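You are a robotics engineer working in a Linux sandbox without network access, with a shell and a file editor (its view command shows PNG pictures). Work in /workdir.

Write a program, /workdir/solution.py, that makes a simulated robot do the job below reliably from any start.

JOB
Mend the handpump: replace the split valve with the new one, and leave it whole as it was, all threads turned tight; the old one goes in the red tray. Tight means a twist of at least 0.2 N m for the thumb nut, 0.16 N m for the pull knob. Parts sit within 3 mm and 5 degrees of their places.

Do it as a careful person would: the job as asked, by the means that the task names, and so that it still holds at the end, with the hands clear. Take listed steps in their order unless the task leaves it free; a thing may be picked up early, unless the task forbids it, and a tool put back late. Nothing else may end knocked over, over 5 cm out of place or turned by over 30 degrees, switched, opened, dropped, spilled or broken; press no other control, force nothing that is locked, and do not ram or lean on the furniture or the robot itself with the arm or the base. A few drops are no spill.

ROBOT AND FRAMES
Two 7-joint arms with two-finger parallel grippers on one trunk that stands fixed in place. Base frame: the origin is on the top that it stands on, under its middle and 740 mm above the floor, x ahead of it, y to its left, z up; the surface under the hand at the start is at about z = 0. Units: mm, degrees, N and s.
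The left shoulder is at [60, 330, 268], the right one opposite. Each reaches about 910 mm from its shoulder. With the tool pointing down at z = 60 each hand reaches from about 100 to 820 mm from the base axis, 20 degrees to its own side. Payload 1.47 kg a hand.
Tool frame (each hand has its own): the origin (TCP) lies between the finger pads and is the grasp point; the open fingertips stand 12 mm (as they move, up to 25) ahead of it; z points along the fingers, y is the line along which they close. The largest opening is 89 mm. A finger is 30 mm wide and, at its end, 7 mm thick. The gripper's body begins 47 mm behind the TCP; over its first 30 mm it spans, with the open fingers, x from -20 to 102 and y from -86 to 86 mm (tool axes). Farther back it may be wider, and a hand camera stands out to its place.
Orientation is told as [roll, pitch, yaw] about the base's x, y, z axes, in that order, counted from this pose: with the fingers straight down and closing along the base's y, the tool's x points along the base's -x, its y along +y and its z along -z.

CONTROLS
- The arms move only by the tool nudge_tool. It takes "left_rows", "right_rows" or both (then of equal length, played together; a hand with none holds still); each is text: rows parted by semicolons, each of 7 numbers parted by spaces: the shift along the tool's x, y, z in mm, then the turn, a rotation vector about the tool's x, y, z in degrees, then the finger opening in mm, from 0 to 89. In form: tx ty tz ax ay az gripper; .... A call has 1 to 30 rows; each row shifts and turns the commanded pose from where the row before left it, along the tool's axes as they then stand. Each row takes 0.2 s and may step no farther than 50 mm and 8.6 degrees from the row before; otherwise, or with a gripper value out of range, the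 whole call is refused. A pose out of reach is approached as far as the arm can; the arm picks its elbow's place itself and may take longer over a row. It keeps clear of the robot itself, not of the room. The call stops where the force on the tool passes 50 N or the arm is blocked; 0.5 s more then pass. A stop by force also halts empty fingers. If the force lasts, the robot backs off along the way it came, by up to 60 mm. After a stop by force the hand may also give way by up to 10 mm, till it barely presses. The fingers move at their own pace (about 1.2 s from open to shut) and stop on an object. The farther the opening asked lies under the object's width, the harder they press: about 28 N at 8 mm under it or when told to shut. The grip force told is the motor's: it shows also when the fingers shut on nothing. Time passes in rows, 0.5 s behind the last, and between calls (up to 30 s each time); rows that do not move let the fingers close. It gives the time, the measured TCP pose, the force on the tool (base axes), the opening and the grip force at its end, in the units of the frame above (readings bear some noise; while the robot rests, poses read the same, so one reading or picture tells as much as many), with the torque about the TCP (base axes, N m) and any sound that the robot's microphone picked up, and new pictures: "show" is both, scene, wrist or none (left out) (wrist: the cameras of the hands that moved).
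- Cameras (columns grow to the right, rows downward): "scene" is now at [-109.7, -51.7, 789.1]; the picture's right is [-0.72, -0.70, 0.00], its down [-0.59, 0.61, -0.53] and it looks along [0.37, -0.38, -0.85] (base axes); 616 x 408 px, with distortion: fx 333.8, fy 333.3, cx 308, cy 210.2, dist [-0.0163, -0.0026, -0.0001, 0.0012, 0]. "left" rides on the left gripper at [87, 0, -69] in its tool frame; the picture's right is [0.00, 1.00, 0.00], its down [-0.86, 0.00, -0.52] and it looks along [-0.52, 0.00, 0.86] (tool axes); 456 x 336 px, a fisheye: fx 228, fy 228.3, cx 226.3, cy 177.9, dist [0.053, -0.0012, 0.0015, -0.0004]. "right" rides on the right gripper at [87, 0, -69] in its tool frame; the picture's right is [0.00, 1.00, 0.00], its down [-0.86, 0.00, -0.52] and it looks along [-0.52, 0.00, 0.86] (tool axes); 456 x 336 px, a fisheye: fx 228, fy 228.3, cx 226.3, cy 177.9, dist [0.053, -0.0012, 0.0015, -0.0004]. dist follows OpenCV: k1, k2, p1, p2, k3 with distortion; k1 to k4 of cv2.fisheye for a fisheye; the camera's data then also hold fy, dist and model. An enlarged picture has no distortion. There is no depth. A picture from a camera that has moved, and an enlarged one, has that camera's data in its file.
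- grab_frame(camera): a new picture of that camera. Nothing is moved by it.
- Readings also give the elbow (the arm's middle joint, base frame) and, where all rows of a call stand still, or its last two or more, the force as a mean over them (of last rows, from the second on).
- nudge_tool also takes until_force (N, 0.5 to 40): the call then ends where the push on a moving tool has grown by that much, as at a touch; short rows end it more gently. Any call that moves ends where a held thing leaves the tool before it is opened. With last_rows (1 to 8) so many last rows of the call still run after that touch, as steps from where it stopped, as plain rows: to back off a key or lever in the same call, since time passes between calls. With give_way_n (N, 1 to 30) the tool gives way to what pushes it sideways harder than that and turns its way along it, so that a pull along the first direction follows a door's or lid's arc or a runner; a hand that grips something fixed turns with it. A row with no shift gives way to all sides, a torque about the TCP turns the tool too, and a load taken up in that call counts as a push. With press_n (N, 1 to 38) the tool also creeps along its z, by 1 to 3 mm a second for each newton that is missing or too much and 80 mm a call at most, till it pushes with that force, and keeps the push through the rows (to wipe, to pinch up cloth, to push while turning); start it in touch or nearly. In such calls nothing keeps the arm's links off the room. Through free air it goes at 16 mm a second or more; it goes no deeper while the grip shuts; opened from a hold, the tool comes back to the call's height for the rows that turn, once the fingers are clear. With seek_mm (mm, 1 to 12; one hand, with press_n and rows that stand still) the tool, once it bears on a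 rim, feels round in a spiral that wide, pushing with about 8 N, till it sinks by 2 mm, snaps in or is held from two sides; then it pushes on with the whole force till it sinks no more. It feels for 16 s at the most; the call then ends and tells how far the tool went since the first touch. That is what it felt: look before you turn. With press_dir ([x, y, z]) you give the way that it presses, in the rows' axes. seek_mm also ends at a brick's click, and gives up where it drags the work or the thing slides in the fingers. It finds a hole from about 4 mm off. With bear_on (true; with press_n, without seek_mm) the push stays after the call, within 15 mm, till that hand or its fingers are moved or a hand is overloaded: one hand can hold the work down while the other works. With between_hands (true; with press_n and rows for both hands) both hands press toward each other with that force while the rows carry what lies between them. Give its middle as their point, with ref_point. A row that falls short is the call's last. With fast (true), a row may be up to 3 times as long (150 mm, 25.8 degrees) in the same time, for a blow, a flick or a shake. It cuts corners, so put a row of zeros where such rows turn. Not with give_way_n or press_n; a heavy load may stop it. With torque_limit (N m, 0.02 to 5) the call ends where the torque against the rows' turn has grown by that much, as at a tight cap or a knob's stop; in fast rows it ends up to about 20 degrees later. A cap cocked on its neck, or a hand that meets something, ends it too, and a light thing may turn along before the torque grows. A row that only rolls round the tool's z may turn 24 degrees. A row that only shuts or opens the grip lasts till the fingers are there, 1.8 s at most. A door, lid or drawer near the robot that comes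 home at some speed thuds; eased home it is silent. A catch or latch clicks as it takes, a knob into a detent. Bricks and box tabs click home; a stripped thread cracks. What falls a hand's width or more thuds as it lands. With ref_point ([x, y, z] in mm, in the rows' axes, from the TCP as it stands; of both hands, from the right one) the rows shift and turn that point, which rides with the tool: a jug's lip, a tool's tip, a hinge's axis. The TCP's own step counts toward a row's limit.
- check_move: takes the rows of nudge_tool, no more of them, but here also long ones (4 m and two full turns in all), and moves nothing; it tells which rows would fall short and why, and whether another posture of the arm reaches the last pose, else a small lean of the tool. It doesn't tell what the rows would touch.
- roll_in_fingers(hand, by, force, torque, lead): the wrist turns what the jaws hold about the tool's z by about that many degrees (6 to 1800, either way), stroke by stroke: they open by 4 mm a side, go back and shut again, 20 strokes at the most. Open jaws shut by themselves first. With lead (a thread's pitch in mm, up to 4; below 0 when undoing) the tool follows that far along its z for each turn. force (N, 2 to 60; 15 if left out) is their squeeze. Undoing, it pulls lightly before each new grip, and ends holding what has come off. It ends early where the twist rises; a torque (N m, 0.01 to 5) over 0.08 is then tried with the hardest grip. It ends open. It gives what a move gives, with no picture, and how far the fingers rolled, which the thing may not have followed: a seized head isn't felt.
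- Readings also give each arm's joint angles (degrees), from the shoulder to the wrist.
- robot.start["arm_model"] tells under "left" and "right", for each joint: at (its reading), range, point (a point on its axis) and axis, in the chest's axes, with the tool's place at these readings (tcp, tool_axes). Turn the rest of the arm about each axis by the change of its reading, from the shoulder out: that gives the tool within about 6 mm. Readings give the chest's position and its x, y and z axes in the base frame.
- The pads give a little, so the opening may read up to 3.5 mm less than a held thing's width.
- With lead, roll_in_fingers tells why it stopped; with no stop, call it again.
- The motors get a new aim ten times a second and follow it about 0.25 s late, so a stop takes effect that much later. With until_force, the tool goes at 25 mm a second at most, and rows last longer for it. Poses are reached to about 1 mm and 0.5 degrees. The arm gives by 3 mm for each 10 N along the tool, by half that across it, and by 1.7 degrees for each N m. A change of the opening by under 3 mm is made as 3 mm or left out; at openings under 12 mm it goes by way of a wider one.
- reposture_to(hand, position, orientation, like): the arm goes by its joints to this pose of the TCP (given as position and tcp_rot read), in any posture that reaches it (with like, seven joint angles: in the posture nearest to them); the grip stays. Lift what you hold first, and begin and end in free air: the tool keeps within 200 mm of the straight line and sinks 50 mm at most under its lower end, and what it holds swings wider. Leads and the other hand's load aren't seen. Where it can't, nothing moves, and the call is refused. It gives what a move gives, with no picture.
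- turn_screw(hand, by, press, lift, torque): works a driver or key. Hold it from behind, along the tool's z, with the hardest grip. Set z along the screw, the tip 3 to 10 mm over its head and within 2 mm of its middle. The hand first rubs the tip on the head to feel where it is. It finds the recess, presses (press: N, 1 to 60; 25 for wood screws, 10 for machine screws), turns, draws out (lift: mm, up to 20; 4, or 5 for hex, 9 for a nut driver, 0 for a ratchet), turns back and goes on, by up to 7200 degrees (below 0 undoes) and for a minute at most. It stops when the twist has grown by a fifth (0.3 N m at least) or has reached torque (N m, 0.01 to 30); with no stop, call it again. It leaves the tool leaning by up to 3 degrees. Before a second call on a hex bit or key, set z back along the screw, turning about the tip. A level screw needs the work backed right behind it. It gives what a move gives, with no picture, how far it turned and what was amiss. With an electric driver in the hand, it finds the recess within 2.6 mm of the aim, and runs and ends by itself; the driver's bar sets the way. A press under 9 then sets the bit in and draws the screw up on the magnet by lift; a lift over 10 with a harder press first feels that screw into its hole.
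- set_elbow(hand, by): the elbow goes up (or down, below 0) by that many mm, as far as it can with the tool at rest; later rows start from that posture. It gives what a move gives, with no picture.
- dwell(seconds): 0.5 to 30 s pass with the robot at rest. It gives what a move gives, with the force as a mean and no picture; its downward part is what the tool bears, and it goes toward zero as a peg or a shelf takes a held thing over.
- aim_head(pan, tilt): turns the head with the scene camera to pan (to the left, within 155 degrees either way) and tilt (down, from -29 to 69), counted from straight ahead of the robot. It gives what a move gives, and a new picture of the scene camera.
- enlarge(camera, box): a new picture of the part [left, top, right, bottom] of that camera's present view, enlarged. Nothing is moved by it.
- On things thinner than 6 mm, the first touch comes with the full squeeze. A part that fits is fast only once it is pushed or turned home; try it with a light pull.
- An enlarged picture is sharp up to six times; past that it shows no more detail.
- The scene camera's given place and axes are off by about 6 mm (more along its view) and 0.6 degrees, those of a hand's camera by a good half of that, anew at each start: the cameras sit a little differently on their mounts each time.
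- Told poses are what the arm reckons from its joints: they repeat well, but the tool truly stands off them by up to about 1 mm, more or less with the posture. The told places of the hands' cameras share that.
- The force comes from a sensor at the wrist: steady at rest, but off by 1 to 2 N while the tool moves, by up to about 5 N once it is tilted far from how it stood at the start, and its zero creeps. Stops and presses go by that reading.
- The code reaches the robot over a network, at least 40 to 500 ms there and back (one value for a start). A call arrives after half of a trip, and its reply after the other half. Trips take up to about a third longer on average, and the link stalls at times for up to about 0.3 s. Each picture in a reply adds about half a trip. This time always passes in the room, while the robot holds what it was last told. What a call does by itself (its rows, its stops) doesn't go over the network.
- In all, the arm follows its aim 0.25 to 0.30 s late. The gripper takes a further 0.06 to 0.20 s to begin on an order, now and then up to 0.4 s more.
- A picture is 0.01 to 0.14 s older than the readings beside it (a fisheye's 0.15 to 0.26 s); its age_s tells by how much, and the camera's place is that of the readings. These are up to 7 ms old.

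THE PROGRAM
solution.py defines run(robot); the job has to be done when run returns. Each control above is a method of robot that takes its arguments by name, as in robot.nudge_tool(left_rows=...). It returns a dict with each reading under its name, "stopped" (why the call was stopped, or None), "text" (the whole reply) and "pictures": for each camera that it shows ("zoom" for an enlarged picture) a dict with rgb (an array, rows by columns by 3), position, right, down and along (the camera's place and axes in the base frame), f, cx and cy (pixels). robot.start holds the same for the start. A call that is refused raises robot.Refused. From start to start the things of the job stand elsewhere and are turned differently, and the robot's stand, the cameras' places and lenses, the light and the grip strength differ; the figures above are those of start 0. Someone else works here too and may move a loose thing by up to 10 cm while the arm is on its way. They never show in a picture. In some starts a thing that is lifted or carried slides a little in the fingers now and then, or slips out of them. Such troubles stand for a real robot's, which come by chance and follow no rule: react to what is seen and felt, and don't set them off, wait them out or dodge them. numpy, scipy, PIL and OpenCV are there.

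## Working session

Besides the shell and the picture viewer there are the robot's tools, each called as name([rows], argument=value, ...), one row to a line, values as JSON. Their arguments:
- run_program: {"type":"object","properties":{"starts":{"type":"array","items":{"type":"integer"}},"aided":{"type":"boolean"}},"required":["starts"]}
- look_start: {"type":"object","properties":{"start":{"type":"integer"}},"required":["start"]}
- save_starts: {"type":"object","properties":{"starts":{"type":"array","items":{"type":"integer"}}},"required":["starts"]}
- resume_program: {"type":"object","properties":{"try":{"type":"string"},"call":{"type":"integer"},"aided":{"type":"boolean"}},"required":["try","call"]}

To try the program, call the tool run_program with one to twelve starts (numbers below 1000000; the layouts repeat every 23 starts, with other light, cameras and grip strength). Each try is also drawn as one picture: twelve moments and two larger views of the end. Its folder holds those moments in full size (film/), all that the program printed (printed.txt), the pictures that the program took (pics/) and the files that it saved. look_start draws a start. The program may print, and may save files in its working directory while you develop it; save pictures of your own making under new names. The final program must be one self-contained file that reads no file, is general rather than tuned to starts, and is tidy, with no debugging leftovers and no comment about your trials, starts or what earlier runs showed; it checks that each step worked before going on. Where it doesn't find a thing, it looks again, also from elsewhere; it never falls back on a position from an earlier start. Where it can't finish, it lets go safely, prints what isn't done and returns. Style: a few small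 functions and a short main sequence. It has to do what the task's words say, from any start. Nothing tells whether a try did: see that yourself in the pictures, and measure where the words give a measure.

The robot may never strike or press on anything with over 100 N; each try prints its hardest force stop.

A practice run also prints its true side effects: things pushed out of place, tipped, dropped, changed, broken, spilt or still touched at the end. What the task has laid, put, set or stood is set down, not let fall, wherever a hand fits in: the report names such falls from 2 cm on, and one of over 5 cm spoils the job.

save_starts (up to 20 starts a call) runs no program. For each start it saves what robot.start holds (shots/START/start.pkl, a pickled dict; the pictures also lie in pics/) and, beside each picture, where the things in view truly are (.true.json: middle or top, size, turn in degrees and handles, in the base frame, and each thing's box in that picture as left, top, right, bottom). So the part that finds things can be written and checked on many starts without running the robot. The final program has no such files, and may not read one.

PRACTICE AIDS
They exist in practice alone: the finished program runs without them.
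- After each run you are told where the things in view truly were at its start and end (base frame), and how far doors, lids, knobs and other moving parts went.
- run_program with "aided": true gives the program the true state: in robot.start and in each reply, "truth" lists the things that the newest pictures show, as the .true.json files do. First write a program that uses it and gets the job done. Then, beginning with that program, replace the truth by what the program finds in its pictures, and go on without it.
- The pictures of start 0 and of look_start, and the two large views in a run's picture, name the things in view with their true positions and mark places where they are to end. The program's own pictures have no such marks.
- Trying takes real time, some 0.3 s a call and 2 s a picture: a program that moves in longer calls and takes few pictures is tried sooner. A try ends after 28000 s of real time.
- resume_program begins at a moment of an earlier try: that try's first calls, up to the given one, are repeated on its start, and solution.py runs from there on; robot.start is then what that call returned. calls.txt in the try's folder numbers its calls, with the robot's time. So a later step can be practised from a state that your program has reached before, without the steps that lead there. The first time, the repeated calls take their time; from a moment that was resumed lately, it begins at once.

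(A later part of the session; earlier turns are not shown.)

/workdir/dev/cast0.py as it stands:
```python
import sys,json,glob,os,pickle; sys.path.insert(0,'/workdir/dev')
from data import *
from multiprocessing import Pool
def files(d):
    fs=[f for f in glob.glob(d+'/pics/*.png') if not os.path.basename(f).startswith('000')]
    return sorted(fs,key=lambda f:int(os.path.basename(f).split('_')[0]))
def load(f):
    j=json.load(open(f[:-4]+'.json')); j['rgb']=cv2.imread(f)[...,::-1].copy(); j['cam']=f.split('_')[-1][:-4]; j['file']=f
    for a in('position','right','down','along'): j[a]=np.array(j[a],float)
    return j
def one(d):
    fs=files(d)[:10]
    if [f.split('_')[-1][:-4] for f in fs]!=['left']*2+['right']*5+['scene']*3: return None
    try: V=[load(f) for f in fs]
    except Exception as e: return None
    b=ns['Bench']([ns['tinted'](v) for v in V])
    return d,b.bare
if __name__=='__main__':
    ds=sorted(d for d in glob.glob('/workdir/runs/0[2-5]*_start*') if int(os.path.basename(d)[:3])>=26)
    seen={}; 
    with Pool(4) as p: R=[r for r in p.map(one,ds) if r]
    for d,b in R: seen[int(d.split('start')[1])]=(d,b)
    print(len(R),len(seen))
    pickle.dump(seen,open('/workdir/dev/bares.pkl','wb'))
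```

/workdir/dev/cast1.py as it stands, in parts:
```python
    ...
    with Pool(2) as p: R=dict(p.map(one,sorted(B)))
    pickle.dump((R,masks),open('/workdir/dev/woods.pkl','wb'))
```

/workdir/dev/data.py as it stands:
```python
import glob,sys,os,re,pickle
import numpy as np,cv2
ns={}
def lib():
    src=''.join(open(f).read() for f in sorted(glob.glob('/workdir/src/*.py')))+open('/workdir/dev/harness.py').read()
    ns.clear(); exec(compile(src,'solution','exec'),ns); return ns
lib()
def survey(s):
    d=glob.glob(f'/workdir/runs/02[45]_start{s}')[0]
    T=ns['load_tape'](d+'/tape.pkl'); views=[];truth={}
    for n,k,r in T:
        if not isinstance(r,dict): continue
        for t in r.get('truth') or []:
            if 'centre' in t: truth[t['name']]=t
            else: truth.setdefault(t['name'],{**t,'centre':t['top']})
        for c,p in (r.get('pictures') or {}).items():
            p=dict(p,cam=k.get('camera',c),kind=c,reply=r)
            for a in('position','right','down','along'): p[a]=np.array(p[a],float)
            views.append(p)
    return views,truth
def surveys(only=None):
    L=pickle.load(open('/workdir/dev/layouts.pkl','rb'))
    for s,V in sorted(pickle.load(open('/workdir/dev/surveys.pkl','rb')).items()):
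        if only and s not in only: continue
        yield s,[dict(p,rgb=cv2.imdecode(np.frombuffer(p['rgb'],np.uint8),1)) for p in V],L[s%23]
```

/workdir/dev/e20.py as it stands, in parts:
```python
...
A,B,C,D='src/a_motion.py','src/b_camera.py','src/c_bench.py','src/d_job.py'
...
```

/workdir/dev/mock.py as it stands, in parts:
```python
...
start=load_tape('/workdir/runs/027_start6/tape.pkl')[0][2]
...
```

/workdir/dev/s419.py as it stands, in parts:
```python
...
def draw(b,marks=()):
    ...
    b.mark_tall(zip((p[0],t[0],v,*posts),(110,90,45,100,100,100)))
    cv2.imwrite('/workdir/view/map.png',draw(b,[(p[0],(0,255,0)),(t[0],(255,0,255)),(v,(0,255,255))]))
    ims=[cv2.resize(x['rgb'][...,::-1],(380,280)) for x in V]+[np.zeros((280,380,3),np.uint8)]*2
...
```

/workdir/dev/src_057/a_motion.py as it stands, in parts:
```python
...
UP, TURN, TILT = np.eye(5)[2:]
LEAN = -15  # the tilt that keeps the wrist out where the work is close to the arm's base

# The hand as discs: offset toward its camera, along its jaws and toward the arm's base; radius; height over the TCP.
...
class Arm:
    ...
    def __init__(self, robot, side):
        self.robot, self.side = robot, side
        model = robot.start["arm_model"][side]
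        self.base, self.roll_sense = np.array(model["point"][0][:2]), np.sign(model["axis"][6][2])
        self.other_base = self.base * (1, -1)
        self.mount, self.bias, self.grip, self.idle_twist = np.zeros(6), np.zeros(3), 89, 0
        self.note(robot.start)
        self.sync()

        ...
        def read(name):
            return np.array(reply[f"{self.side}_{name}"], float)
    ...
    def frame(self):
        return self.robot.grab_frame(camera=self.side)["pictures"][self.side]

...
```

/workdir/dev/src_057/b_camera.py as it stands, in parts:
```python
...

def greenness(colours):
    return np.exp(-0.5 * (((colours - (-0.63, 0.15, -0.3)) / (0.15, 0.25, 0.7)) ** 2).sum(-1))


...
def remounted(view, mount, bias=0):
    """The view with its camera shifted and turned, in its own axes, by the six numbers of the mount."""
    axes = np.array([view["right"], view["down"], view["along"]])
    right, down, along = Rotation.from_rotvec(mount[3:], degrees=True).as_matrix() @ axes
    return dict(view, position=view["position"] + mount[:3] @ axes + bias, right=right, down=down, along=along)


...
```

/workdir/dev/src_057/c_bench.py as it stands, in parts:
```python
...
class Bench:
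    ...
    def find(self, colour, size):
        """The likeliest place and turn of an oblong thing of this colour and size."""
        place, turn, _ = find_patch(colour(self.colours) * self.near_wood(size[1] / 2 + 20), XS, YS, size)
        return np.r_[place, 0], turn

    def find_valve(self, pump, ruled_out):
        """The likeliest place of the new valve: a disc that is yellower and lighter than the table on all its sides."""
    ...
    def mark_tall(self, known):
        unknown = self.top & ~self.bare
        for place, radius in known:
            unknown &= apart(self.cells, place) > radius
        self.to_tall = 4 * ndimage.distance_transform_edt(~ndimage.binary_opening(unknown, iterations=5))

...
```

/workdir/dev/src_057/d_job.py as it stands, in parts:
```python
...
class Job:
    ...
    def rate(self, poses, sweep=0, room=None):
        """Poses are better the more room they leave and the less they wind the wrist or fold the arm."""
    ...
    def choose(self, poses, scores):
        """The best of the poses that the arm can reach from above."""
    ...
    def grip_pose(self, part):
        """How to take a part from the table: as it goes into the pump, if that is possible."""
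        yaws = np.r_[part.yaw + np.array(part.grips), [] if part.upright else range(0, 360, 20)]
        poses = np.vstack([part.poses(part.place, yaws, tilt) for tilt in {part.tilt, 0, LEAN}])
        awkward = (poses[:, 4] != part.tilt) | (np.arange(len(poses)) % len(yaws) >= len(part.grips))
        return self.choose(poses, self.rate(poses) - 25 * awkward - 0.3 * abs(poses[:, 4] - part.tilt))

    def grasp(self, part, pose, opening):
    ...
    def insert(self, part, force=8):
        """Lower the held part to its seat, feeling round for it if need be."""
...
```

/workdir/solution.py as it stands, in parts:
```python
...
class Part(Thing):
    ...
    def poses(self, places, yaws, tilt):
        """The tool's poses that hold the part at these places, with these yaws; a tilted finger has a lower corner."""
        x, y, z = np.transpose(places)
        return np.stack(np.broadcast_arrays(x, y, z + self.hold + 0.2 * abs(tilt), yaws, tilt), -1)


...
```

View /workdir/view/c.png

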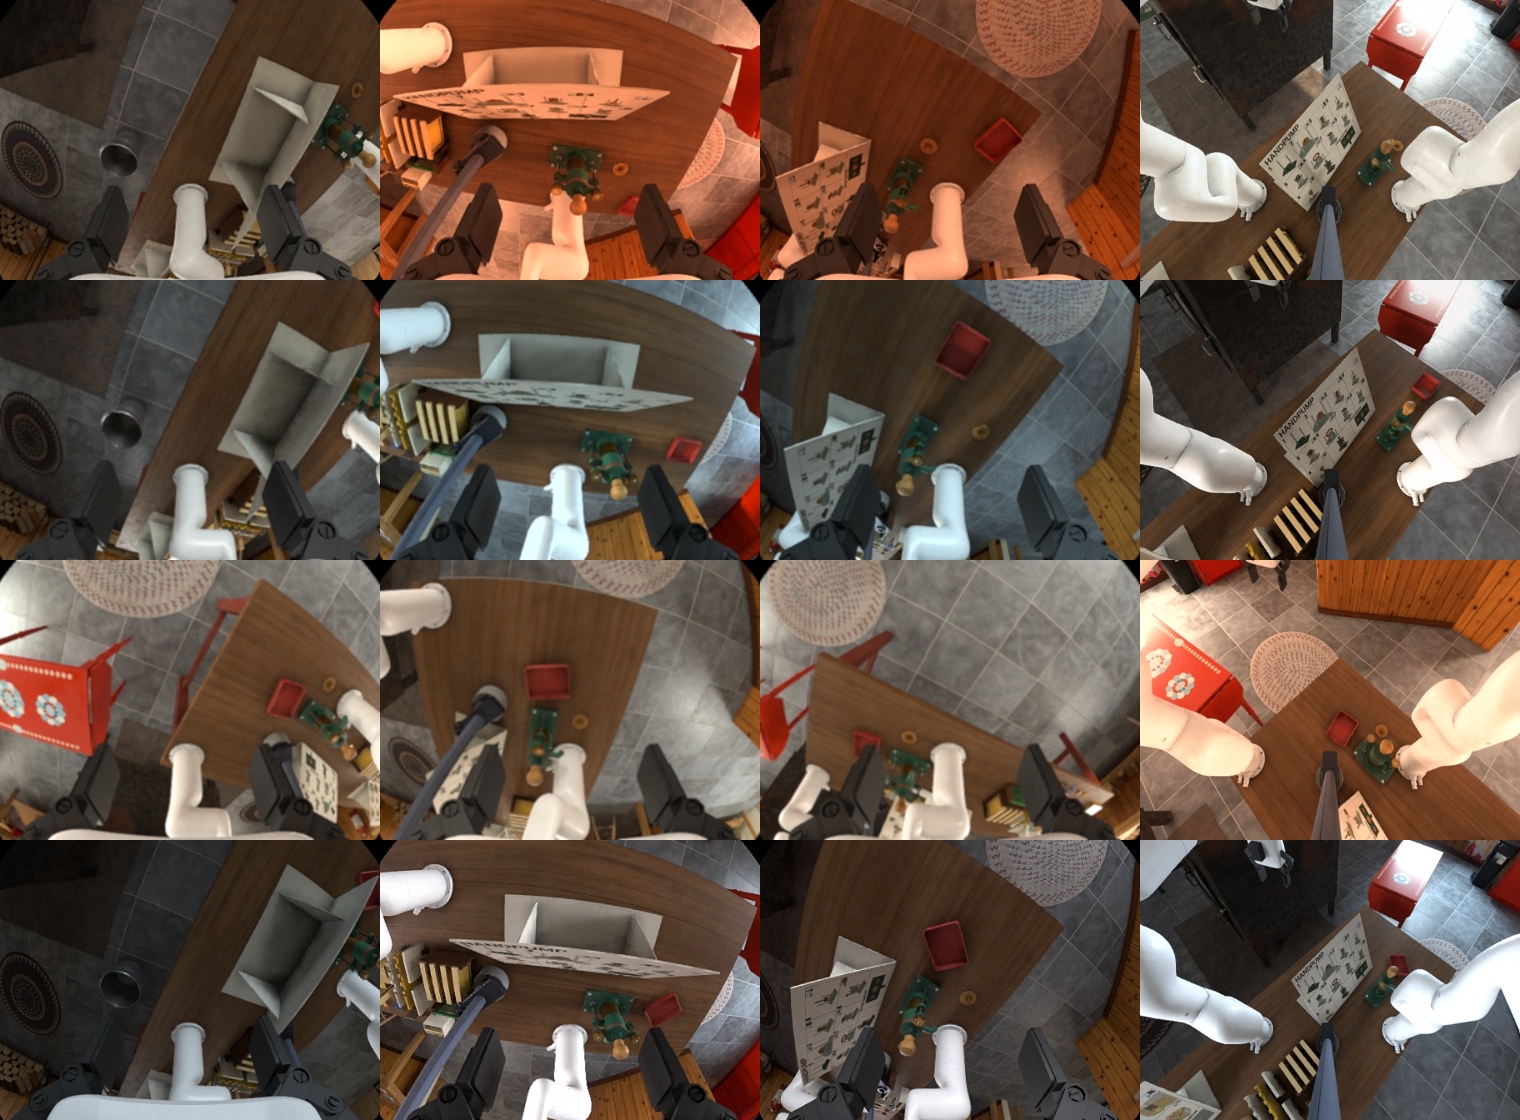

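```bash
cd /workdir/dev; cat > cast4.py <<'E'
import sys; sys.path.insert(0,'/workdir/dev')
from cast0 import *
np.set_printoptions(precision=2,suppress=True,linewidth=200)
B=pickle.load(open('/workdir/dev/bares.pkl','rb'))
R,M=pickle.load(open('/workdir/dev/woods.pkl','rb'))
def raw(rgb):
    r,g,b=np.moveaxis(np.log(rgb.astype(np.float32)+4),-1,0)
    return np.dstack([r-g,b-g,(r+g+b)/3])
def cast(rgb,lo,hi,dark=15):
    px=rgb[::2,::2].reshape(-1,1,3); px=px[(px.min(-1)>dark)&(px.max(-1)<250)][:,None]
    t=raw(px).reshape(-1,3)[:,:2]; w=t[:,0]-t[:,1]
    a,b=np.percentile(w,(lo,hi)); return np.median(t[(w>=a)&(w<=b)],0)
for cam in ('left','right','scene'):
    S=[s for s in B if os.path.exists(B[s][0]+f'/pics/000_{cam}.png')]
    W=np.array([np.median([o[3] for o in R[s] if o[0]==cam],0)[:2] for s in S])
    if cam=='right': W[S.index(419)]=(0.8,-0.75)
    ims=[cv2.imread(B[s][0]+f'/pics/000_{cam}.png')[...,::-1] for s in S]
    print(cam,len(S),'raw',W.mean(0),W.std(0),W.min(0),W.max(0))
    for lo,hi,dark in ((2,10,15),(5,20,15),(10,30,15),(5,20,30),(10,30,30),(20,40,15)):
        C=np.array([cast(i,lo,hi,dark) for i in ims]); D=W-C
        print('  ',lo,hi,dark,'cast',C.mean(0),'wood-cast',D.mean(0),D.std(0),D.min(0),D.max(0), [(s,D[S.index(s)]) for s in (419,17,33)if s in S and (cam=='scene')==(s==17) and cam!='left'])
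E
python3 cast4.py
```

```text
left 131 raw [ 0.35 -0.41] [0.04 0.05] [ 0.2  -0.54] [ 0.45 -0.27]
   2 10 15 cast [-0.01  0.  ] wood-cast [ 0.37 -0.41] [0.02 0.03] [ 0.28 -0.49] [ 0.43 -0.27] []
   5 20 15 cast [ 0.02 -0.02] wood-cast [ 0.34 -0.39] [0.02 0.03] [ 0.24 -0.49] [ 0.42 -0.24] []
   10 30 15 cast [ 0.04 -0.04] wood-cast [ 0.32 -0.37] [0.03 0.04] [ 0.22 -0.48] [ 0.41 -0.21] []
   5 20 30 cast [ 0.01 -0.01] wood-cast [ 0.34 -0.4 ] [0.02 0.03] [ 0.25 -0.49] [ 0.42 -0.25] []
   10 30 30 cast [ 0.03 -0.03] wood-cast [ 0.32 -0.38] [0.03 0.04] [ 0.23 -0.48] [ 0.41 -0.23] []
   20 40 15 cast [ 0.05 -0.06] wood-cast [ 0.3  -0.35] [0.03 0.04] [ 0.21 -0.47] [ 0.39 -0.2 ] []
right 131 raw [ 0.36 -0.42] [0.05 0.05] [ 0.21 -0.75] [ 0.8  -0.29]
   2 10 15 cast [-0. -0.] wood-cast [ 0.37 -0.42] [0.02 0.02] [ 0.33 -0.49] [ 0.42 -0.38] [(419, array([ 0.37, -0.49], dtype=float32)), (33, array([ 0.37, -0.42], dtype=float32))]
   5 20 15 cast [ 0.02 -0.02] wood-cast [ 0.34 -0.4 ] [0.02 0.02] [ 0.3  -0.47] [ 0.4  -0.35] [(419, array([ 0.35, -0.47], dtype=float32)), (33, array([ 0.34, -0.41], dtype=float32))]
   10 30 15 cast [ 0.03 -0.03] wood-cast [ 0.33 -0.39] [0.02 0.03] [ 0.25 -0.46] [ 0.39 -0.31] [(419, array([ 0.34, -0.46], dtype=float32)), (33, array([ 0.32, -0.39], dtype=float32))]
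   5 20 30 cast [ 0.01 -0.01] wood-cast [ 0.35 -0.41] [0.01 0.02] [ 0.3  -0.48] [ 0.4  -0.36] [(419, array([ 0.36, -0.48], dtype=float32)), (33, array([ 0.34, -0.41], dtype=float32))]
   10 30 30 cast [ 0.03 -0.02] wood-cast [ 0.34 -0.4 ] [0.02 0.02] [ 0.27 -0.47] [ 0.39 -0.33] [(419, array([ 0.34, -0.47], dtype=float32)), (33, array([ 0.32, -0.39], dtype=float32))]
   20 40 15 cast [ 0.05 -0.05] wood-cast [ 0.31 -0.37] [0.03 0.04] [ 0.22 -0.45] [ 0.38 -0.27] [(419, array([ 0.33, -0.45], dtype=float32)), (33, array([ 0.29, -0.37], dtype=float32))]
scene 131 raw [ 0.36 -0.41] [0.04 0.05] [ 0.26 -0.57] [ 0.56 -0.31]
   2 10 15 cast [-0.01  0.01] wood-cast [ 0.37 -0.42] [0.02 0.02] [ 0.33 -0.48] [ 0.42 -0.38] [(17, array([ 0.36, -0.42], dtype=float32))]
   5 20 15 cast [ 0.01 -0.01] wood-cast [ 0.35 -0.4 ] [0.01 0.02] [ 0.32 -0.46] [ 0.4  -0.36] [(17, array([ 0.35, -0.41], dtype=float32))]
   10 30 15 cast [ 0.02 -0.02] wood-cast [ 0.34 -0.39] [0.01 0.02] [ 0.31 -0.46] [ 0.39 -0.34] [(17, array([ 0.33, -0.39], dtype=float32))]
   5 20 30 cast [ 0.01 -0.01] wood-cast [ 0.35 -0.41] [0.01 0.02] [ 0.33 -0.47] [ 0.4  -0.36] [(17, array([ 0.36, -0.41], dtype=float32))]
   10 30 30 cast [ 0.02 -0.02] wood-cast [ 0.34 -0.39] [0.01 0.02] [ 0.31 -0.46] [ 0.39 -0.34] [(17, array([ 0.34, -0.4 ], dtype=float32))]
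   20 40 15 cast [ 0.04 -0.04] wood-cast [ 0.32 -0.38] [0.01 0.02] [ 0.29 -0.44] [ 0.37 -0.33] [(17, array([ 0.32, -0.38], dtype=float32))]
```

```bash
cd /workdir; diff -rq src dev/src_057; grep -n "tinted" src/*.py dev/harness.py dev/log.py dev/mock.py; python3 - <<'E'
import pickle,glob
f=sorted(glob.glob('/workdir/shots/*/start.pkl'))[0]
s=pickle.load(open(f,'rb')); print(s['pictures'].keys(), s['pictures']['left'].keys(), s['pictures']['left']['rgb'].dtype)
E
cat dev/mock.py | head -80; tail -30 runs/058_start431/calls.txt | cut -c1-150; cat runs/058_start431/printed.txt
```

```text
src/a_motion.py:229:        return remounted(tinted(zoom), self.mount, self.bias)
src/b_camera.py:23:def tinted(picture):
src/d_job.py:95:                self.views.append(tinted(arm.frame()))
src/d_job.py:96:        self.views += [tinted(self.robot.aim_head(pan=pan, tilt=64)["pictures"]["scene"]) for pan in (55, -55, 0)]
dict_keys(['scene', 'right', 'left']) dict_keys(['position', 'right', 'down', 'along', 'f', 'cx', 'cy', 'fy', 'dist', 'model', 'age_s', 'rgb']) uint8
from data import *
globals().update(ns)
import pickle,types
B=pickle.load(open('/workdir/dev/benches.pkl','rb'))
start=load_tape('/workdir/runs/027_start6/tape.pkl')[0][2]
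class R:
    Refused=KeyError
    def __init__(s): s.start=start; s.r={k:v for k,v in start.items() if k not in('pictures','truth')}; s.r.update(stopped=None,text=''); s.nz={}; s.on={}; s.n=0
    def check_move(s,**k): return {'text':'every row is in reach'}
    def set_elbow(s,**k): return dict(s.r)
    reposture_to=set_elbow
    def nudge_tool(s,right_rows=None,left_rows=None,**o):
        s.n+=1
        r=s.r; r['stopped']=None; p=np.array(r['right_position'],float); A=tool_axes(*r['right_tcp_rot']); held=job.held
        for row in right_rows.split(';'):
            v=np.array(row.split(),float); assert np.linalg.norm(v[:3])<=50 and np.linalg.norm(v[3:6])<=24,row
            p=p+A@v[:3]; A=A@Rotation.from_rotvec(v[3:6],degrees=True).as_matrix()
            near=[n for n in job.nuts if apart(p,n.seat)<5]; floor=-99
            if held: floor=held.hold+(held.seat[2] if apart(p,held.seat)<8 else 0)
            elif near and abs(v[6]-14)<.1: floor=s.nz.get(near[0].name,147)+41.5
            r['right_width']=v[6]+10 if any(abs(v[6]-(q.width-10))<.01 for q in(*job.nuts,job.head,job.barrel,job.new_valve)) else v[6]
            if near and not held and r['right_width']==24.5: s.nz[near[0].name]=float(np.clip(s.nz.get(near[0].name,147)-v[5]/360*1.25,147,154.5))
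            r['right_ft_torque']=[0,0,.35*(held is job.head or bool(near) and r['right_width']==24.5 and s.nz.get(near[0].name)==147)]
            if o.get('torque_limit') and r['right_ft_torque'][2]: r['stopped']='torque'
            if p[2]<floor:
                p[2]=floor
                if o: r['stopped']='touch'; break
        r['right_position']=p; r['right_tcp_rot']=Rotation.from_matrix(A@np.diag([-1.,1,-1])).as_euler('xyz',degrees=True)
        r['right_contact_force']=[0,0,-9*(held is job.head and p[2]>held.hold+5+43*(apart(p,held.seat)<8))]
        return dict(r)
robot=R(); job=Job(robot)
def survey():
    s=6; b=job.bench=Bench.__new__(Bench); b.__dict__.update(B[s]); b.cells=plane(XS,YS,0); T=b.T
    for th,n in ((job.pump,'pull knob'),(job.tray,'red tray'),(job.new_valve,'new valve')): th.place=np.r_[T[n]['centre'][:2],0]; th.yaw=T[n]['yaw']
    job.pump.yaw=45; b.things=[job.pump,job.tray,job.new_valve]; job.helper,job.worker=job.arms; job.arm=job.worker
    job.set_seats(np.r_[job.pump.place[:2],job.pump.yaw])
    for p in (*job.nuts,job.head,job.barrel,job.old_valve,job.new_valve): job.check_grips(p)
    for p in (*job.nuts,job.head,job.barrel,job.old_valve): p.place=p.seat.copy(); p.yaw=45; p.untouched=True; b.things.append(p)
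    job.kept_free.place=np.r_[job.berth(job.head,0)[:2],0]; b.things.append(job.kept_free)
job.survey=survey; job.locate=lambda *a:0; job.finds=lambda *a:1; Arm.close_up=lambda *a:0
ns['ear_holes']=lambda v,g,z:g+(1,2,.3); ns['Job']=lambda r:job
run(robot); print(robot.n,robot.nz)
870 1035.8 s check_move
871 1036.0 s check_move
872 1036.2 s check_move
873 1036.3 s check_move
874 1036.5 s check_move
875 1036.7 s check_move
876 1036.9 s check_move
877 1037.1 s check_move
878 1037.3 s check_move
879 1037.4 s check_move
880 1037.6 s check_move
881 1037.8 s check_move
882 1038.0 s check_move
883 1038.2 s check_move
884 1038.4 s check_move
885 1038.6 s check_move
886 1038.8 s check_move
887 1039.0 s check_move
888 1039.1 s check_move
889 1039.3 s check_move
890 1039.5 s check_move
891 1039.7 s check_move
892 1039.9 s check_move
893 1041.0 s nudge_tool
894 1043.9 s nudge_tool
895 1044.1 s grab_frame
896 1044.3 s enlarge
897 1045.9 s nudge_tool
898 1048.0 s nudge_tool
899 1049.9 s nudge_tool
put in the new valve: the fingers missed the new valve
put in the new valve: the arm cannot reach the place
put in the new valve: the arm cannot reach the place
put in the new valve: the arm cannot reach the place
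put in the new valve: the arm cannot reach the place
put in the new valve: the arm cannot reach the place
put in the new valve: the arm cannot reach the place
put in the new valve: the arm cannot reach the place
Not done: put in the new valve; put back the barrel; put back the head; run down the second nut; run down the first nut; make the first nut snug; tighten the second nut; tighten the first nut; try the second nut again
```

```bash
cd /workdir; python3 - <<'E'
import re
def sub(f,a,b):
    s=open(f).read(); assert s.count(a)==1,(f,a); open(f,'w').write(s.replace(a,b))
sub('src/b_camera.py','''def tinted(picture):
    """The picture with its colours as (redness, blueness, brightness) relative to the table's wood."""
    view = dict(picture, position=np.array(picture["position"], float))
    red, green, blue = np.moveaxis(np.log(picture["rgb"].astype(np.float32) + 4), -1, 0)
    tint = np.dstack([red - green, blue - green, (red + green + blue) / 3])
''','''def tints(rgb):
    """Colours as redness, blueness and brightness."""
    red, green, blue = np.moveaxis(np.log(rgb.astype(np.float32) + 4), -1, 0)
    return np.stack([red - green, blue - green, (red + green + blue) / 3], -1)


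def colour_cast(picture):
    """The tint that a camera gives to grey things, which are the least warm ones in its picture."""
    rgb = picture["rgb"]
    pixels = tints(rgb[(rgb.min(-1) > min(30, np.median(rgb.min(-1)))) & (rgb.max(-1) < 250)])
    pixels = pixels[np.argsort(pixels[:, 0] - pixels[:, 1])]
    return np.median(pixels[len(pixels) // 20:len(pixels) // 5], 0) * np.float32([1, 1, 0])


def tinted(picture, cast):
    """The picture with its tints relative to the table's wood."""
    view = dict(picture, position=np.array(picture["position"], float))
    tint = tints(picture["rgb"]) - cast
''')
sub('src/a_motion.py','remounted(tinted(zoom), self.mount','remounted(tinted(zoom, self.cast), self.mount')
sub('src/a_motion.py','''        self.other_base = self.base * (1, -1)
''','''        self.other_base, self.cast = self.base * (1, -1), colour_cast(robot.start["pictures"][side])
''')
sub('src/d_job.py','''self.views.append(tinted(arm.frame()))
        self.views += [tinted(self.robot.aim_head(pan=pan, tilt=64)["pictures"]["scene"]) for pan in (55, -55, 0)]
''','''self.views.append(tinted(arm.frame(), arm.cast))
        cast = colour_cast(self.robot.start["pictures"]["scene"])
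        self.views += [tinted(self.robot.aim_head(pan=pan, tilt=64)["pictures"]["scene"], cast) for pan in (55, -55, 0)]
''')
E
cd dev; cat > cast5.py <<'E'
import sys; sys.path.insert(0,'/workdir/dev')
from cast0 import *
from scipy import ndimage
np.set_printoptions(precision=2,suppress=True,linewidth=200)
B=pickle.load(open('/workdir/dev/bares.pkl','rb')); R,M=pickle.load(open('/workdir/dev/woods.pkl','rb'))
old={}; exec(''.join(open(f).read() for f in sorted(glob.glob('/workdir/dev/src_057/*.py'))),old)
def found(n,T):
    b=n['Bench'](T); p=b.find(n['greenness'],(165,88))[0]; t=b.find(n['redness'],n['TRAY'])[0]
    v=b.find_valve(p,[(x,65) for x in (p,(0,0),(60,330),(60,-330))]); return b.bare,np.array([p[:2],t[:2],v[:2]])
def one(s):
    d=B[s][0]; V=[load(f) for f in files(d)[:10]]
    C={c:ns['colour_cast'](dict(rgb=cv2.imread(d+f'/pics/000_{c}.png')[...,::-1])) for c in ('left','right','scene')}
    a=found(old,[old['tinted'](v) for v in V]); b=found(ns,[ns['tinted'](v,C[v['cam']]) for v in V])
    m=ndimage.binary_dilation(M[s%23],iterations=14)
    return s,np.abs(a[1]-b[1]).max(1),(a[0]^b[0]).sum()/b[0].sum(),(b[0]&~m).sum(),(a[0]&~m).sum(),(M[s%23]&~b[0]).sum(),(M[s%23]&~a[0]).sum(),b[1]
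with Pool(2) as p: O=p.map(one,sorted(B))
for o in O:
    if o[1].max()>3 or o[2]>0.05 or o[3]>400: print(o[0],o[1],round(o[2],3),o[3:7],o[7].round().tolist())
print(len(O),np.median([o[2] for o in O]))
E
time python3 cast5.py 2>&1 | tail -40
```

```text
0 [0.02 0.   0.01] 0.0 (np.int64(846), np.int64(846), np.int64(313), np.int64(313)) [[180.0, -204.0], [405.0, -404.0], [256.0, -473.0]]
1 [0.   0.   0.01] 0.0 (np.int64(936), np.int64(936), np.int64(12), np.int64(12)) [[253.0, -279.0], [247.0, -479.0], [373.0, -386.0]]
11 [0. 0. 0.] 0.0 (np.int64(404), np.int64(404), np.int64(3), np.int64(3)) [[132.0, -35.0], [259.0, 98.0], [419.0, 55.0]]
14 [0.3  2.47 0.04] 0.052 (np.int64(472), np.int64(939), np.int64(0), np.int64(125)) [[251.0, -273.0], [201.0, -413.0], [323.0, -508.0]]
23 [0. 0. 0.] 0.0 (np.int64(589), np.int64(589), np.int64(4), np.int64(4)) [[175.0, -208.0], [400.0, -405.0], [252.0, -475.0]]
49 [0.02 0.   0.  ] 0.0 (np.int64(615), np.int64(615), np.int64(0), np.int64(0)) [[135.0, -34.0], [311.0, 85.0], [450.0, 68.0]]
72 [0.04 0.   0.01] 0.002 (np.int64(479), np.int64(478), np.int64(0), np.int64(0)) [[137.0, -35.0], [311.0, 86.0], [451.0, 70.0]]
88 [0.29 0.34 1.78] 0.064 (np.int64(240), np.int64(299), np.int64(150), np.int64(262)) [[64.0, -108.0], [406.0, -24.0], [189.0, 15.0]]
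92 [0. 0. 0.] 0.0 (np.int64(448), np.int64(448), np.int64(9), np.int64(9)) [[181.0, -206.0], [407.0, -405.0], [255.0, -476.0]]
101 [0.01 0.01 0.1 ] 0.001 (np.int64(883), np.int64(876), np.int64(96), np.int64(96)) [[178.0, -202.0], [288.0, -331.0], [274.0, -521.0]]
103 [0. 0. 0.] 0.0 (np.int64(434), np.int64(434), np.int64(0), np.int64(0)) [[129.0, -33.0], [259.0, 100.0], [417.0, 57.0]]
106 [0. 0. 0.] 0.0 (np.int64(485), np.int64(485), np.int64(0), np.int64(0)) [[251.0, -277.0], [200.0, -419.0], [320.0, -516.0]]
115 [0.24 0.35 1.83] 0.075 (np.int64(763), np.int64(0), np.int64(421), np.int64(385)) [[180.0, -203.0], [405.0, -400.0], [256.0, -470.0]]
129 [0. 0. 0.] 0.0 (np.int64(597), np.int64(597), np.int64(160), np.int64(160)) [[253.0, -277.0], [201.0, -415.0], [320.0, -509.0]]
224 [0.   0.   0.01] 0.0 (np.int64(417), np.int64(417), np.int64(0), np.int64(0)) [[66.0, -177.0], [184.0, -50.0], [185.0, -220.0]]
401 [0.   0.   0.01] 0.0 (np.int64(422), np.int64(422), np.int64(0), np.int64(0)) [[252.0, -275.0], [477.0, -473.0], [225.0, -475.0]]
418 [0.02 0.   0.02] 0.0 (np.int64(884), np.int64(884), np.int64(0), np.int64(0)) [[244.0, -278.0], [394.0, -414.0], [207.0, -424.0]]
419 [  0.38 491.63   1.43] 1.297 (np.int64(90), np.int64(29526), np.int64(28), np.int64(4880)) [[178.0, -204.0], [247.0, -534.0], [278.0, -326.0]]
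131 0.00011730205278592375
real	1m40.493s
user	3m6.512s
sys	0m4.869s
```

```bash
cd /workdir/dev; cat > cast6.py <<'E'
import sys; sys.path.insert(0,'/workdir/dev')
from cast0 import *
from s419 import draw
B=pickle.load(open('/workdir/dev/bares.pkl','rb'))
ims=[]
for s in map(int,sys.argv[1:]):
    d=B[s][0]; V=[load(f) for f in files(d)[:10]]
    C={c:ns['colour_cast'](dict(rgb=cv2.imread(d+f'/pics/000_{c}.png')[...,::-1])) for c in ('left','right','scene')}
    b=ns['Bench']([ns['tinted'](v,C[v['cam']]) for v in V])
    p=b.find(ns['greenness'],(165,88)); t=b.find(ns['redness'],ns['TRAY'])
    posts=[(0,0),(60,330),(60,-330)]
    v=b.find_valve(p[0],[(x,65) for x in (p[0],*posts)])
    b.mark_tall(zip((p[0],t[0],v,*posts),(110,90,45,100,100,100)))
    ims.append(draw(b,[(p[0],(0,255,0)),(t[0],(255,0,255)),(v,(0,255,255))]))
cv2.imwrite('/workdir/view/map.png',np.hstack(ims))
E
python3 cast6.py 115 419
```

```text
(no output)
```

View /workdir/view/map.png

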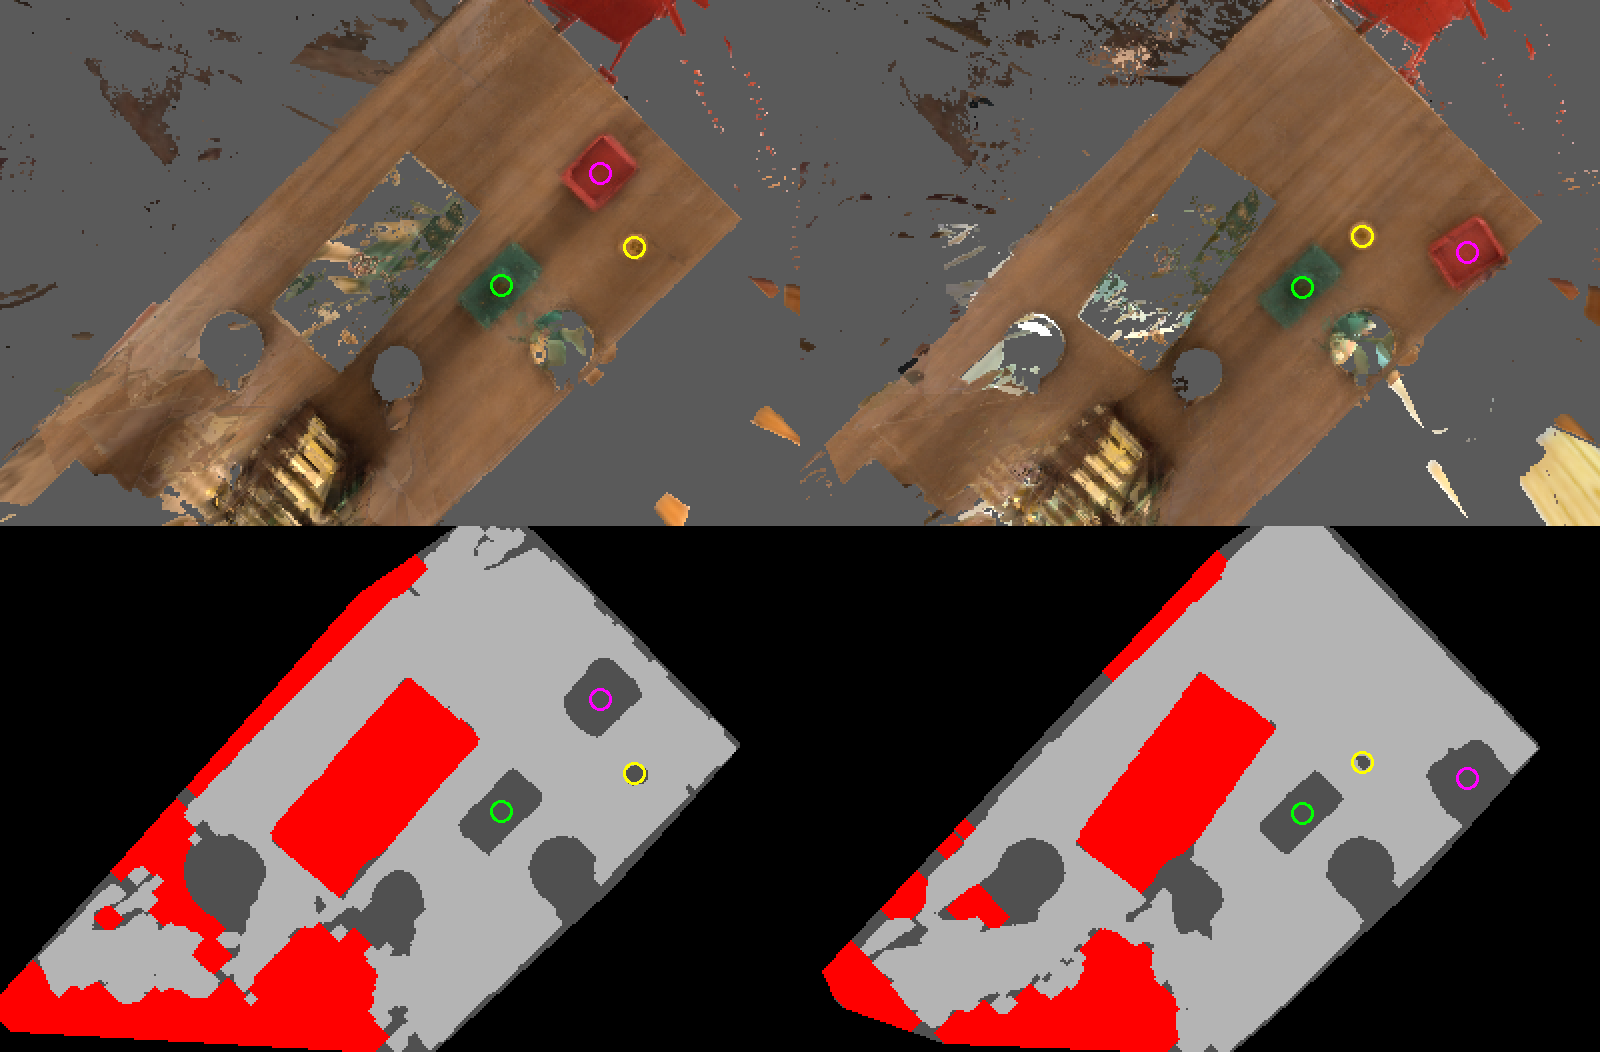

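```bash
cd /workdir; python3 - <<'E'
def sub(f,a,b):
    s=open(f).read(); assert s.count(a)==1,(f,a); open(f,'w').write(s.replace(a,b))
sub('src/a_motion.py','''LEAN = -15  # the tilt that keeps the wrist out where the work is close to the arm's base
''','''LEAN, STEEP = -15, -24  # tilts that keep the wrist out where the work is close to the arm's base, or right beside it
''')
sub('src/d_job.py','''for tilt in {part.tilt, 0, LEAN}])
        awkward = (poses[:, 4] != part.tilt) | (np.arange(len(poses)) % len(yaws) >= len(part.grips))
        return self.choose(poses, self.rate(poses) - 25 * awkward - 0.3 * abs(poses[:, 4] - part.tilt))
''','''for tilt in {part.tilt, 0, LEAN, STEEP}])
        awkward = (poses[:, 4] != part.tilt) | (np.arange(len(poses)) % len(yaws) >= len(part.grips))
        cost = 25 * awkward + 0.3 * abs(poses[:, 4] - part.tilt) + 20 * (poses[:, 4] == STEEP)
        return self.choose(poses, self.rate(poses) - cost)
''')
E
cat mk2.sh; (cd dev; python3 mock.py | tail -3); cp solution.py dev/solution_057.py; ./mk2.sh dev/log.py; grep -n "^REPLAY" solution.py; awk 'length>128' src/*.py
```

```text
#!/bin/bash
# usage: mk2.sh extra.py  -> solution.py = src/*.py + harness + extra
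cat src/*.py dev/harness.py "$@" > solution.py
The pump is mended.
485 {'first thumb nut': 147.0, 'second thumb nut': 147.0}
1196:REPLAY=None
```

run_program(starts=[431,419])

```text
start 431: the program ran to its end; ended at 1986 s after 1046 calls; force stops 0; side effects: none; picture: runs/059_start431/film.png
truly, at the start (base frame, mm): new valve middle [180.0, -224.0, 10.0], turned -152.0 degrees; pump barrel middle [64.0, -177.0, 62.0], turned 45.0 degrees; spout head middle [79.0, -192.0, 111.0], turned 45.0 degrees; guide plate middle [64.0, -177.0, 151.0], turned 45.0 degrees; thumb nut middle [27.0, -214.0, 155.0], turned 45.0 degrees; thumb nut middle [100.0, -140.0, 155.0], turned 45.0 degrees; pull knob middle [64.0, -177.0, 197.0], turned 45.0 degrees; red tray top [185.0, -52.0, 4.0], turned 148.0 degrees; red tray middle [185.0, -52.0, 12.0], turned 148.0 degrees
truly, at the end (base frame, mm): new valve middle [64.0, -176.0, 34.0], turned 44.0 degrees; pump barrel middle [64.0, -176.0, 62.0], turned 45.0 degrees; spout head middle [79.0, -192.0, 111.0], turned 45.0 degrees; guide plate middle [63.0, -176.0, 151.0], turned 45.0 degrees; thumb nut middle [27.0, -214.0, 155.0], turned 64.0 degrees; thumb nut middle [100.0, -140.0, 155.0], turned 54.0 degrees; pull knob middle [63.0, -177.0, 197.0], turned 45.0 degrees; split valve middle [184.0, -52.0, 14.0], turned 8.0 degrees; red tray top [185.0, -52.0, 4.0], turned 148.0 degrees; leaflet middle [-266.0, -147.0, 133.0], turned 34.0 degrees
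put in the new valve: the valve is held the wrong way round
run down the second nut: the fingers missed the second thumb nut
The pump is mended.
sim 1986 real 1807 calls 1047

start 419: the program ran to its end; ended at 1529 s after 800 calls; force stops 0; side effects: none; picture: runs/059_start419/film.png
truly, at the start (base frame, mm): new valve middle [278.0, -328.0, 10.0], turned -148.0 degrees; pump barrel middle [177.0, -205.0, 62.0], turned -45.0 degrees; spout head middle [161.0, -220.0, 111.0], turned -45.0 degrees; red gasket middle [177.0, -205.0, 136.0], turned -45.0 degrees; guide plate middle [177.0, -205.0, 151.0], turned -45.0 degrees; thumb nut middle [140.0, -168.0, 155.0], turned -45.0 degrees; thumb nut middle [214.0, -242.0, 155.0], turned -45.0 degrees; pull knob middle [177.0, -205.0, 197.0], turned -45.0 degrees; red tray top [248.0, -537.0, 4.0], turned 123.0 degrees; leaflet middle [230.0, 43.0, 133.0], turned -36.0 degrees; red tray middle [248.0, -537.0, 12.0], turned 123.0 degrees
truly, at the end (base frame, mm): new valve middle [177.0, -204.0, 34.0], turned -43.0 degrees; pump barrel middle [178.0, -205.0, 62.0], turned -44.0 degrees; spout head middle [162.0, -220.0, 111.0], turned -45.0 degrees; red gasket middle [178.0, -204.0, 136.0], turned -45.0 degrees; guide plate middle [177.0, -205.0, 151.0], turned -45.0 degrees; thumb nut middle [140.0, -168.0, 155.0], turned 13.0 degrees; thumb nut middle [214.0, -242.0, 155.0], turned -50.0 degrees; pull knob middle [177.0, -205.0, 197.0], turned -45.0 degrees; split valve middle [248.0, -537.0, 14.0], turned 173.0 degrees; red tray top [248.0, -537.0, 4.0], turned 123.0 degrees; leaflet middle [230.0, 43.0, 133.0], turned -36.0 degrees
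The pump is mended.
sim 1529 real 1391 calls 801
```

```bash
cd /workdir; cat lg.sh; grep -n -i "valve" runs/059_start431/log.txt | cut -c1-220 | head -40; cat dev/log.py; cat dev/harness.py
```

```text
#!/bin/bash
# usage: lg.sh RUNFOLDER [pattern to drop]
grep -v "${2:-stroke\|travel}" runs/$1/log.txt | grep -v "> stops so far: [0-9]*\(, the hardest at [0-9]* N\)\?$" | cut -c1-210
10:  97.8 #84 locate new valve [ 180.4 -222.7    0. ]
148: 821.4 #412 took split valve [  63.3 -175.9   74.3 -102.2   -3. ] w 15.5 shift 0.05 F [-0.1  0.2 -1.3]
153: 846.8 #426 let go split valve [ 184.6  -50.7   39.7 -140.1   -3. ] dz 4.7 w 15.5 F [ 0.2 -0.2  0.1] phi -26 J [ -6. -26. 160.]
158: 872.4 #444 locate new valve [ 180.5 -223.2    0. ]
161: 890.4 #455 took new valve [ 180.4 -223.5   53.1 -159.6  -15. ] w 15.5 shift 0.08 F [-0.3  0.3 -0.8]
164: 903.0 #461 let go new valve [216.6  76.1  38.2   0.  -15. ] dz 3.2 w 15.5 F [ 0.  -0.4  0. ] phi 111 J [ 13. -15. 139.]
167: 912.7 #469 locate new valve [216.7  76.    0. ]
169: 928.4 #480 took new valve [ 217.2   75.8   51.2 -137.6   -3. ] w 15.5 shift 0.2 F [-0.3 -0.3 -0.9]
173: 950.6 #490 let go new valve [  64.3 -175.7   59.6 -101.6   -3. ] dz 0.6 w 15.5 F [-0.1  0.1 -0.3] phi -10 J [-106.  -77.  181.]
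177: 964.0 #500 locate new valve [  63.7 -175.8   24. ]
# ---- development logging
REPLAY=None
_run=run
TAPE=None
def _truth(name):
    key={'first':'thumb nut','secon':'thumb nut','head':'pull knob','barre':'pump barrel','split':'split valve','new v':'new valve','upsid':'thumb nut'}[name[:5]]
    return [t for t in getattr(TAPE,'last_truth',[]) if t['name']==key]
def _p(*a):
    print('%6.1f #%d'%(TAPE.t,len(TAPE.log)-1),*[np.round(x,2 if np.abs(x).max()<2 else 1) if isinstance(x,(np.ndarray,float)) else x for x in a],file=LOG,flush=True)
def _hook(cls,name,after):
    f=getattr(cls,name)
    def g(self,*a,**k):
        try: r=f(self,*a,**k)
        except Trouble as e:
            _p('!!',name,e); raise
        after(self,r,*a,**k); return r
    setattr(cls,name,g)
_fr=find_rings
LAST={}
def find_rings(view,guess,rings,reach,cell,taken=()):
    r=_fr(view,guess,rings,reach,cell,taken); LAST['r']=r
    if reach>8 and reach!=18 and len(rings)!=4: _p('   rings',len(rings),reach,r[0],r[0]-guess[:2],round(float(r[1]),2))
    return r
def _loc(s,r,part,*a):
    if not r: return _p('not seen',part.name,a[0])
    ts=[t for t in _truth(part.name) if 'centre' in t]
    if ts:
        t=min(ts,key=lambda t:apart(t['centre'],part.place)); _p('locate',part.name,part.place,'err',part.place[:2]-t['centre'][:2],'yaw',round(wrap(part.yaw)),t['yaw'],'tilt',t['tilt'])
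    else: _p('locate',part.name,part.place)
_hook(Job,'sights',_loc)
_hook(Job,'measure_pump',lambda s,r:_p('pump',s.arm.side,s.pump.place,float(s.pump.yaw),'mount',s.arm.mount,[(p.grips,p.tilt) for p in(*s.nuts,s.head,s.barrel,s.new_valve)]))
_hook(Job,'measure_pump',lambda s,r:s.robot.aim_head(pan=float(bearing(s.pump.place[:2]+(110,0))),tilt=62))
_hook(Job,'trust_feel',lambda s,r:_p('felt',s.pump.place,float(s.pump.yaw),s.arm.bias))
_hook(Job,'rest',lambda s,r,a:_p('rest',a.side,a.pose))
_hook(Job,'locate',lambda s,r,t,*a:_p('patch',t.name,t.place,t.yaw,[(x['centre'],x['yaw'],x.get('tilt')) for x in getattr(TAPE,'last_truth',[]) if x['name']==('red tray' if t is s.tray else 'pump barrel' if 'barrel' in t.name else 'thumb nut') and 'centre' in x]))
_hook(Job,'stand_up',lambda s,r,p:_p('stood up',p))
_hook(Job,'fetch',lambda s,r,p,q:_p('fetched',p.name,q))
_hook(Job,'recover',lambda s,r,p:_p('recovered',p.name,p.place))
_hook(Bench,'find_brass',lambda s,r,*a:_p('brass at',r))
_hook(Arm,'tuck_elbow',lambda s,r:_p(' tuck',np.round(s.joints)))
_hook(Job,'pick_up',lambda s,r,p:_p('took',p.name,s.arm.pose,'w',s.arm.width,'shift',float(s.held_shift),'F',s.arm.force))
_lg=Job.let_go
def _let(s,z):
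    _p('let go',s.held.name,s.arm.pose,'dz',float(s.arm.pose[2]-z-s.held.hold),'w',s.arm.width,'F',s.arm.force,'phi',round(s.arm.wrist_angle(s.arm.pose)),'J',np.round(s.arm.joints[1:4])); _lg(s,z)
Job.let_go=_let
_hook(Job,'stroke',lambda s,r,n,sense,*a,**k:_p('  stroke',sense,float(n.place[2]),'yaw',round(wrap(s.arm.pose[3]-s.pump.yaw-n.grips[0])),'F',s.arm.force,'T',float(s.arm.twist),'w',s.arm.width,'STOP' if r else ''))
_hook(Job,'gauge',lambda s,r,n:_p(' gauge',n.name,round(float(n.place[2]-NUT_HOME),2),float(n.home)))
_hook(Job,'thread_head',lambda s,r,n:_p(' thread_head',r,s.arm.pose[:2]-n.seat[:2]))
_hook(Job,'wind',lambda s,r,*a:_p(' wind',(a[0],round(a[1])),r,float(s.arm.twist),float(s.arm.pose[3]),'F',s.arm.force) if a[1]>0 or r else 0)
_hook(Job,'travel',lambda s,r,g,*a:_p(' travel',g,'J',np.round(s.arm.joints)))
_hook(Arm,'feel',lambda s,r,g,f,*a:_p('  feel',float(g[2]),f,r,float(s.pose[2]),'F',s.force) if r or f<6 else 0)
_hook(Arm,'bears',lambda s,r:_p('  bears',float(r)))
_hook(Arm,'seek',lambda s,r:_p(' SEEK',s.pose))
_note=Arm.note
def _n(s,r):
    x=[l for l in r.get('text','').split('\n') if l and not l.startswith(('t:','left_','right_','chest','head pan','left joints','right joints','stops so far','hardest press')) and 'the torque grew' not in l and 'the force on the tool changed' not in l and not l.endswith('can: row 1')]
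    if x and TAPE and len(TAPE.log)>1: _p('   >',' / '.join(x)[:260])
    return _note(s,r)
Arm.note=_n
def run(robot):
    global TAPE,LOG
    LOG=open('log.txt','w'); TAPE=Tape(robot,REPLAY); T=time.time()
    _run(TAPE); print('sim',round(TAPE.t),'real',round(time.time()-T),'calls',len(TAPE.log))


# ==== development harness ====
import pickle, time, os
class Tape:
    """records every call; can replay the first N calls of an earlier tape"""
    def __init__(s, robot, replay=None):
        s._r=robot; s.log=[]; s.old=[]; s.last_truth=[]; s.t=0
        s.Refused=getattr(robot,'Refused',Exception)
        if replay:
            path,n=replay
            s.old=load_tape(path); s.old=s.old if n is None else s.old[:n+1]
            s.start=s.old[0][2]
        else: s.start=dict(robot.start)
        s.f=open('tape.pkl','wb') if robot is not None else None
        s._keep('start',{},s.start)
    def _keep(s,name,k,r):
        s.log.append(name)
        if isinstance(r,dict):
            s.t=r.get('t',s.t)
            if r.get('truth') is not None: s.last_truth=r['truth']
        if s.f:
            if isinstance(r,dict) and r.get('pictures'):
                r=dict(r); r['pictures']={c:{**p,'rgb':cv2.imencode('.png',p['rgb'])[1].tobytes()} for c,p in r['pictures'].items()}
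            pickle.dump((name,k,r),s.f); s.f.flush()
    def __getattr__(s,name):
        def call(**k):
            i=len(s.log)
            if i<len(s.old):
                n,k0,r=s.old[i]
                if n!=name: raise SystemError(f'replay differs at call {i}: {n} vs {name}')
            else:
                if s._r is None: raise EOFError('tape ended')
                try: r=getattr(s._r,name)(**k)
                except s._r.Refused as e: r='refused:'+str(e)
            s._keep(name,k,r)
            if isinstance(r,str): raise s.Refused(r)
            return r
        return call
def load_tape(path):
    out=[]
    with open(path,'rb') as f:
        while True:
            try: n,k,r=pickle.load(f)
            except EOFError: return out
            if isinstance(r,dict) and r.get('pictures'):
                for p in r['pictures'].values(): p['rgb']=cv2.imdecode(np.frombuffer(p['rgb'],np.uint8),1)
            out.append((n,k,r))
```

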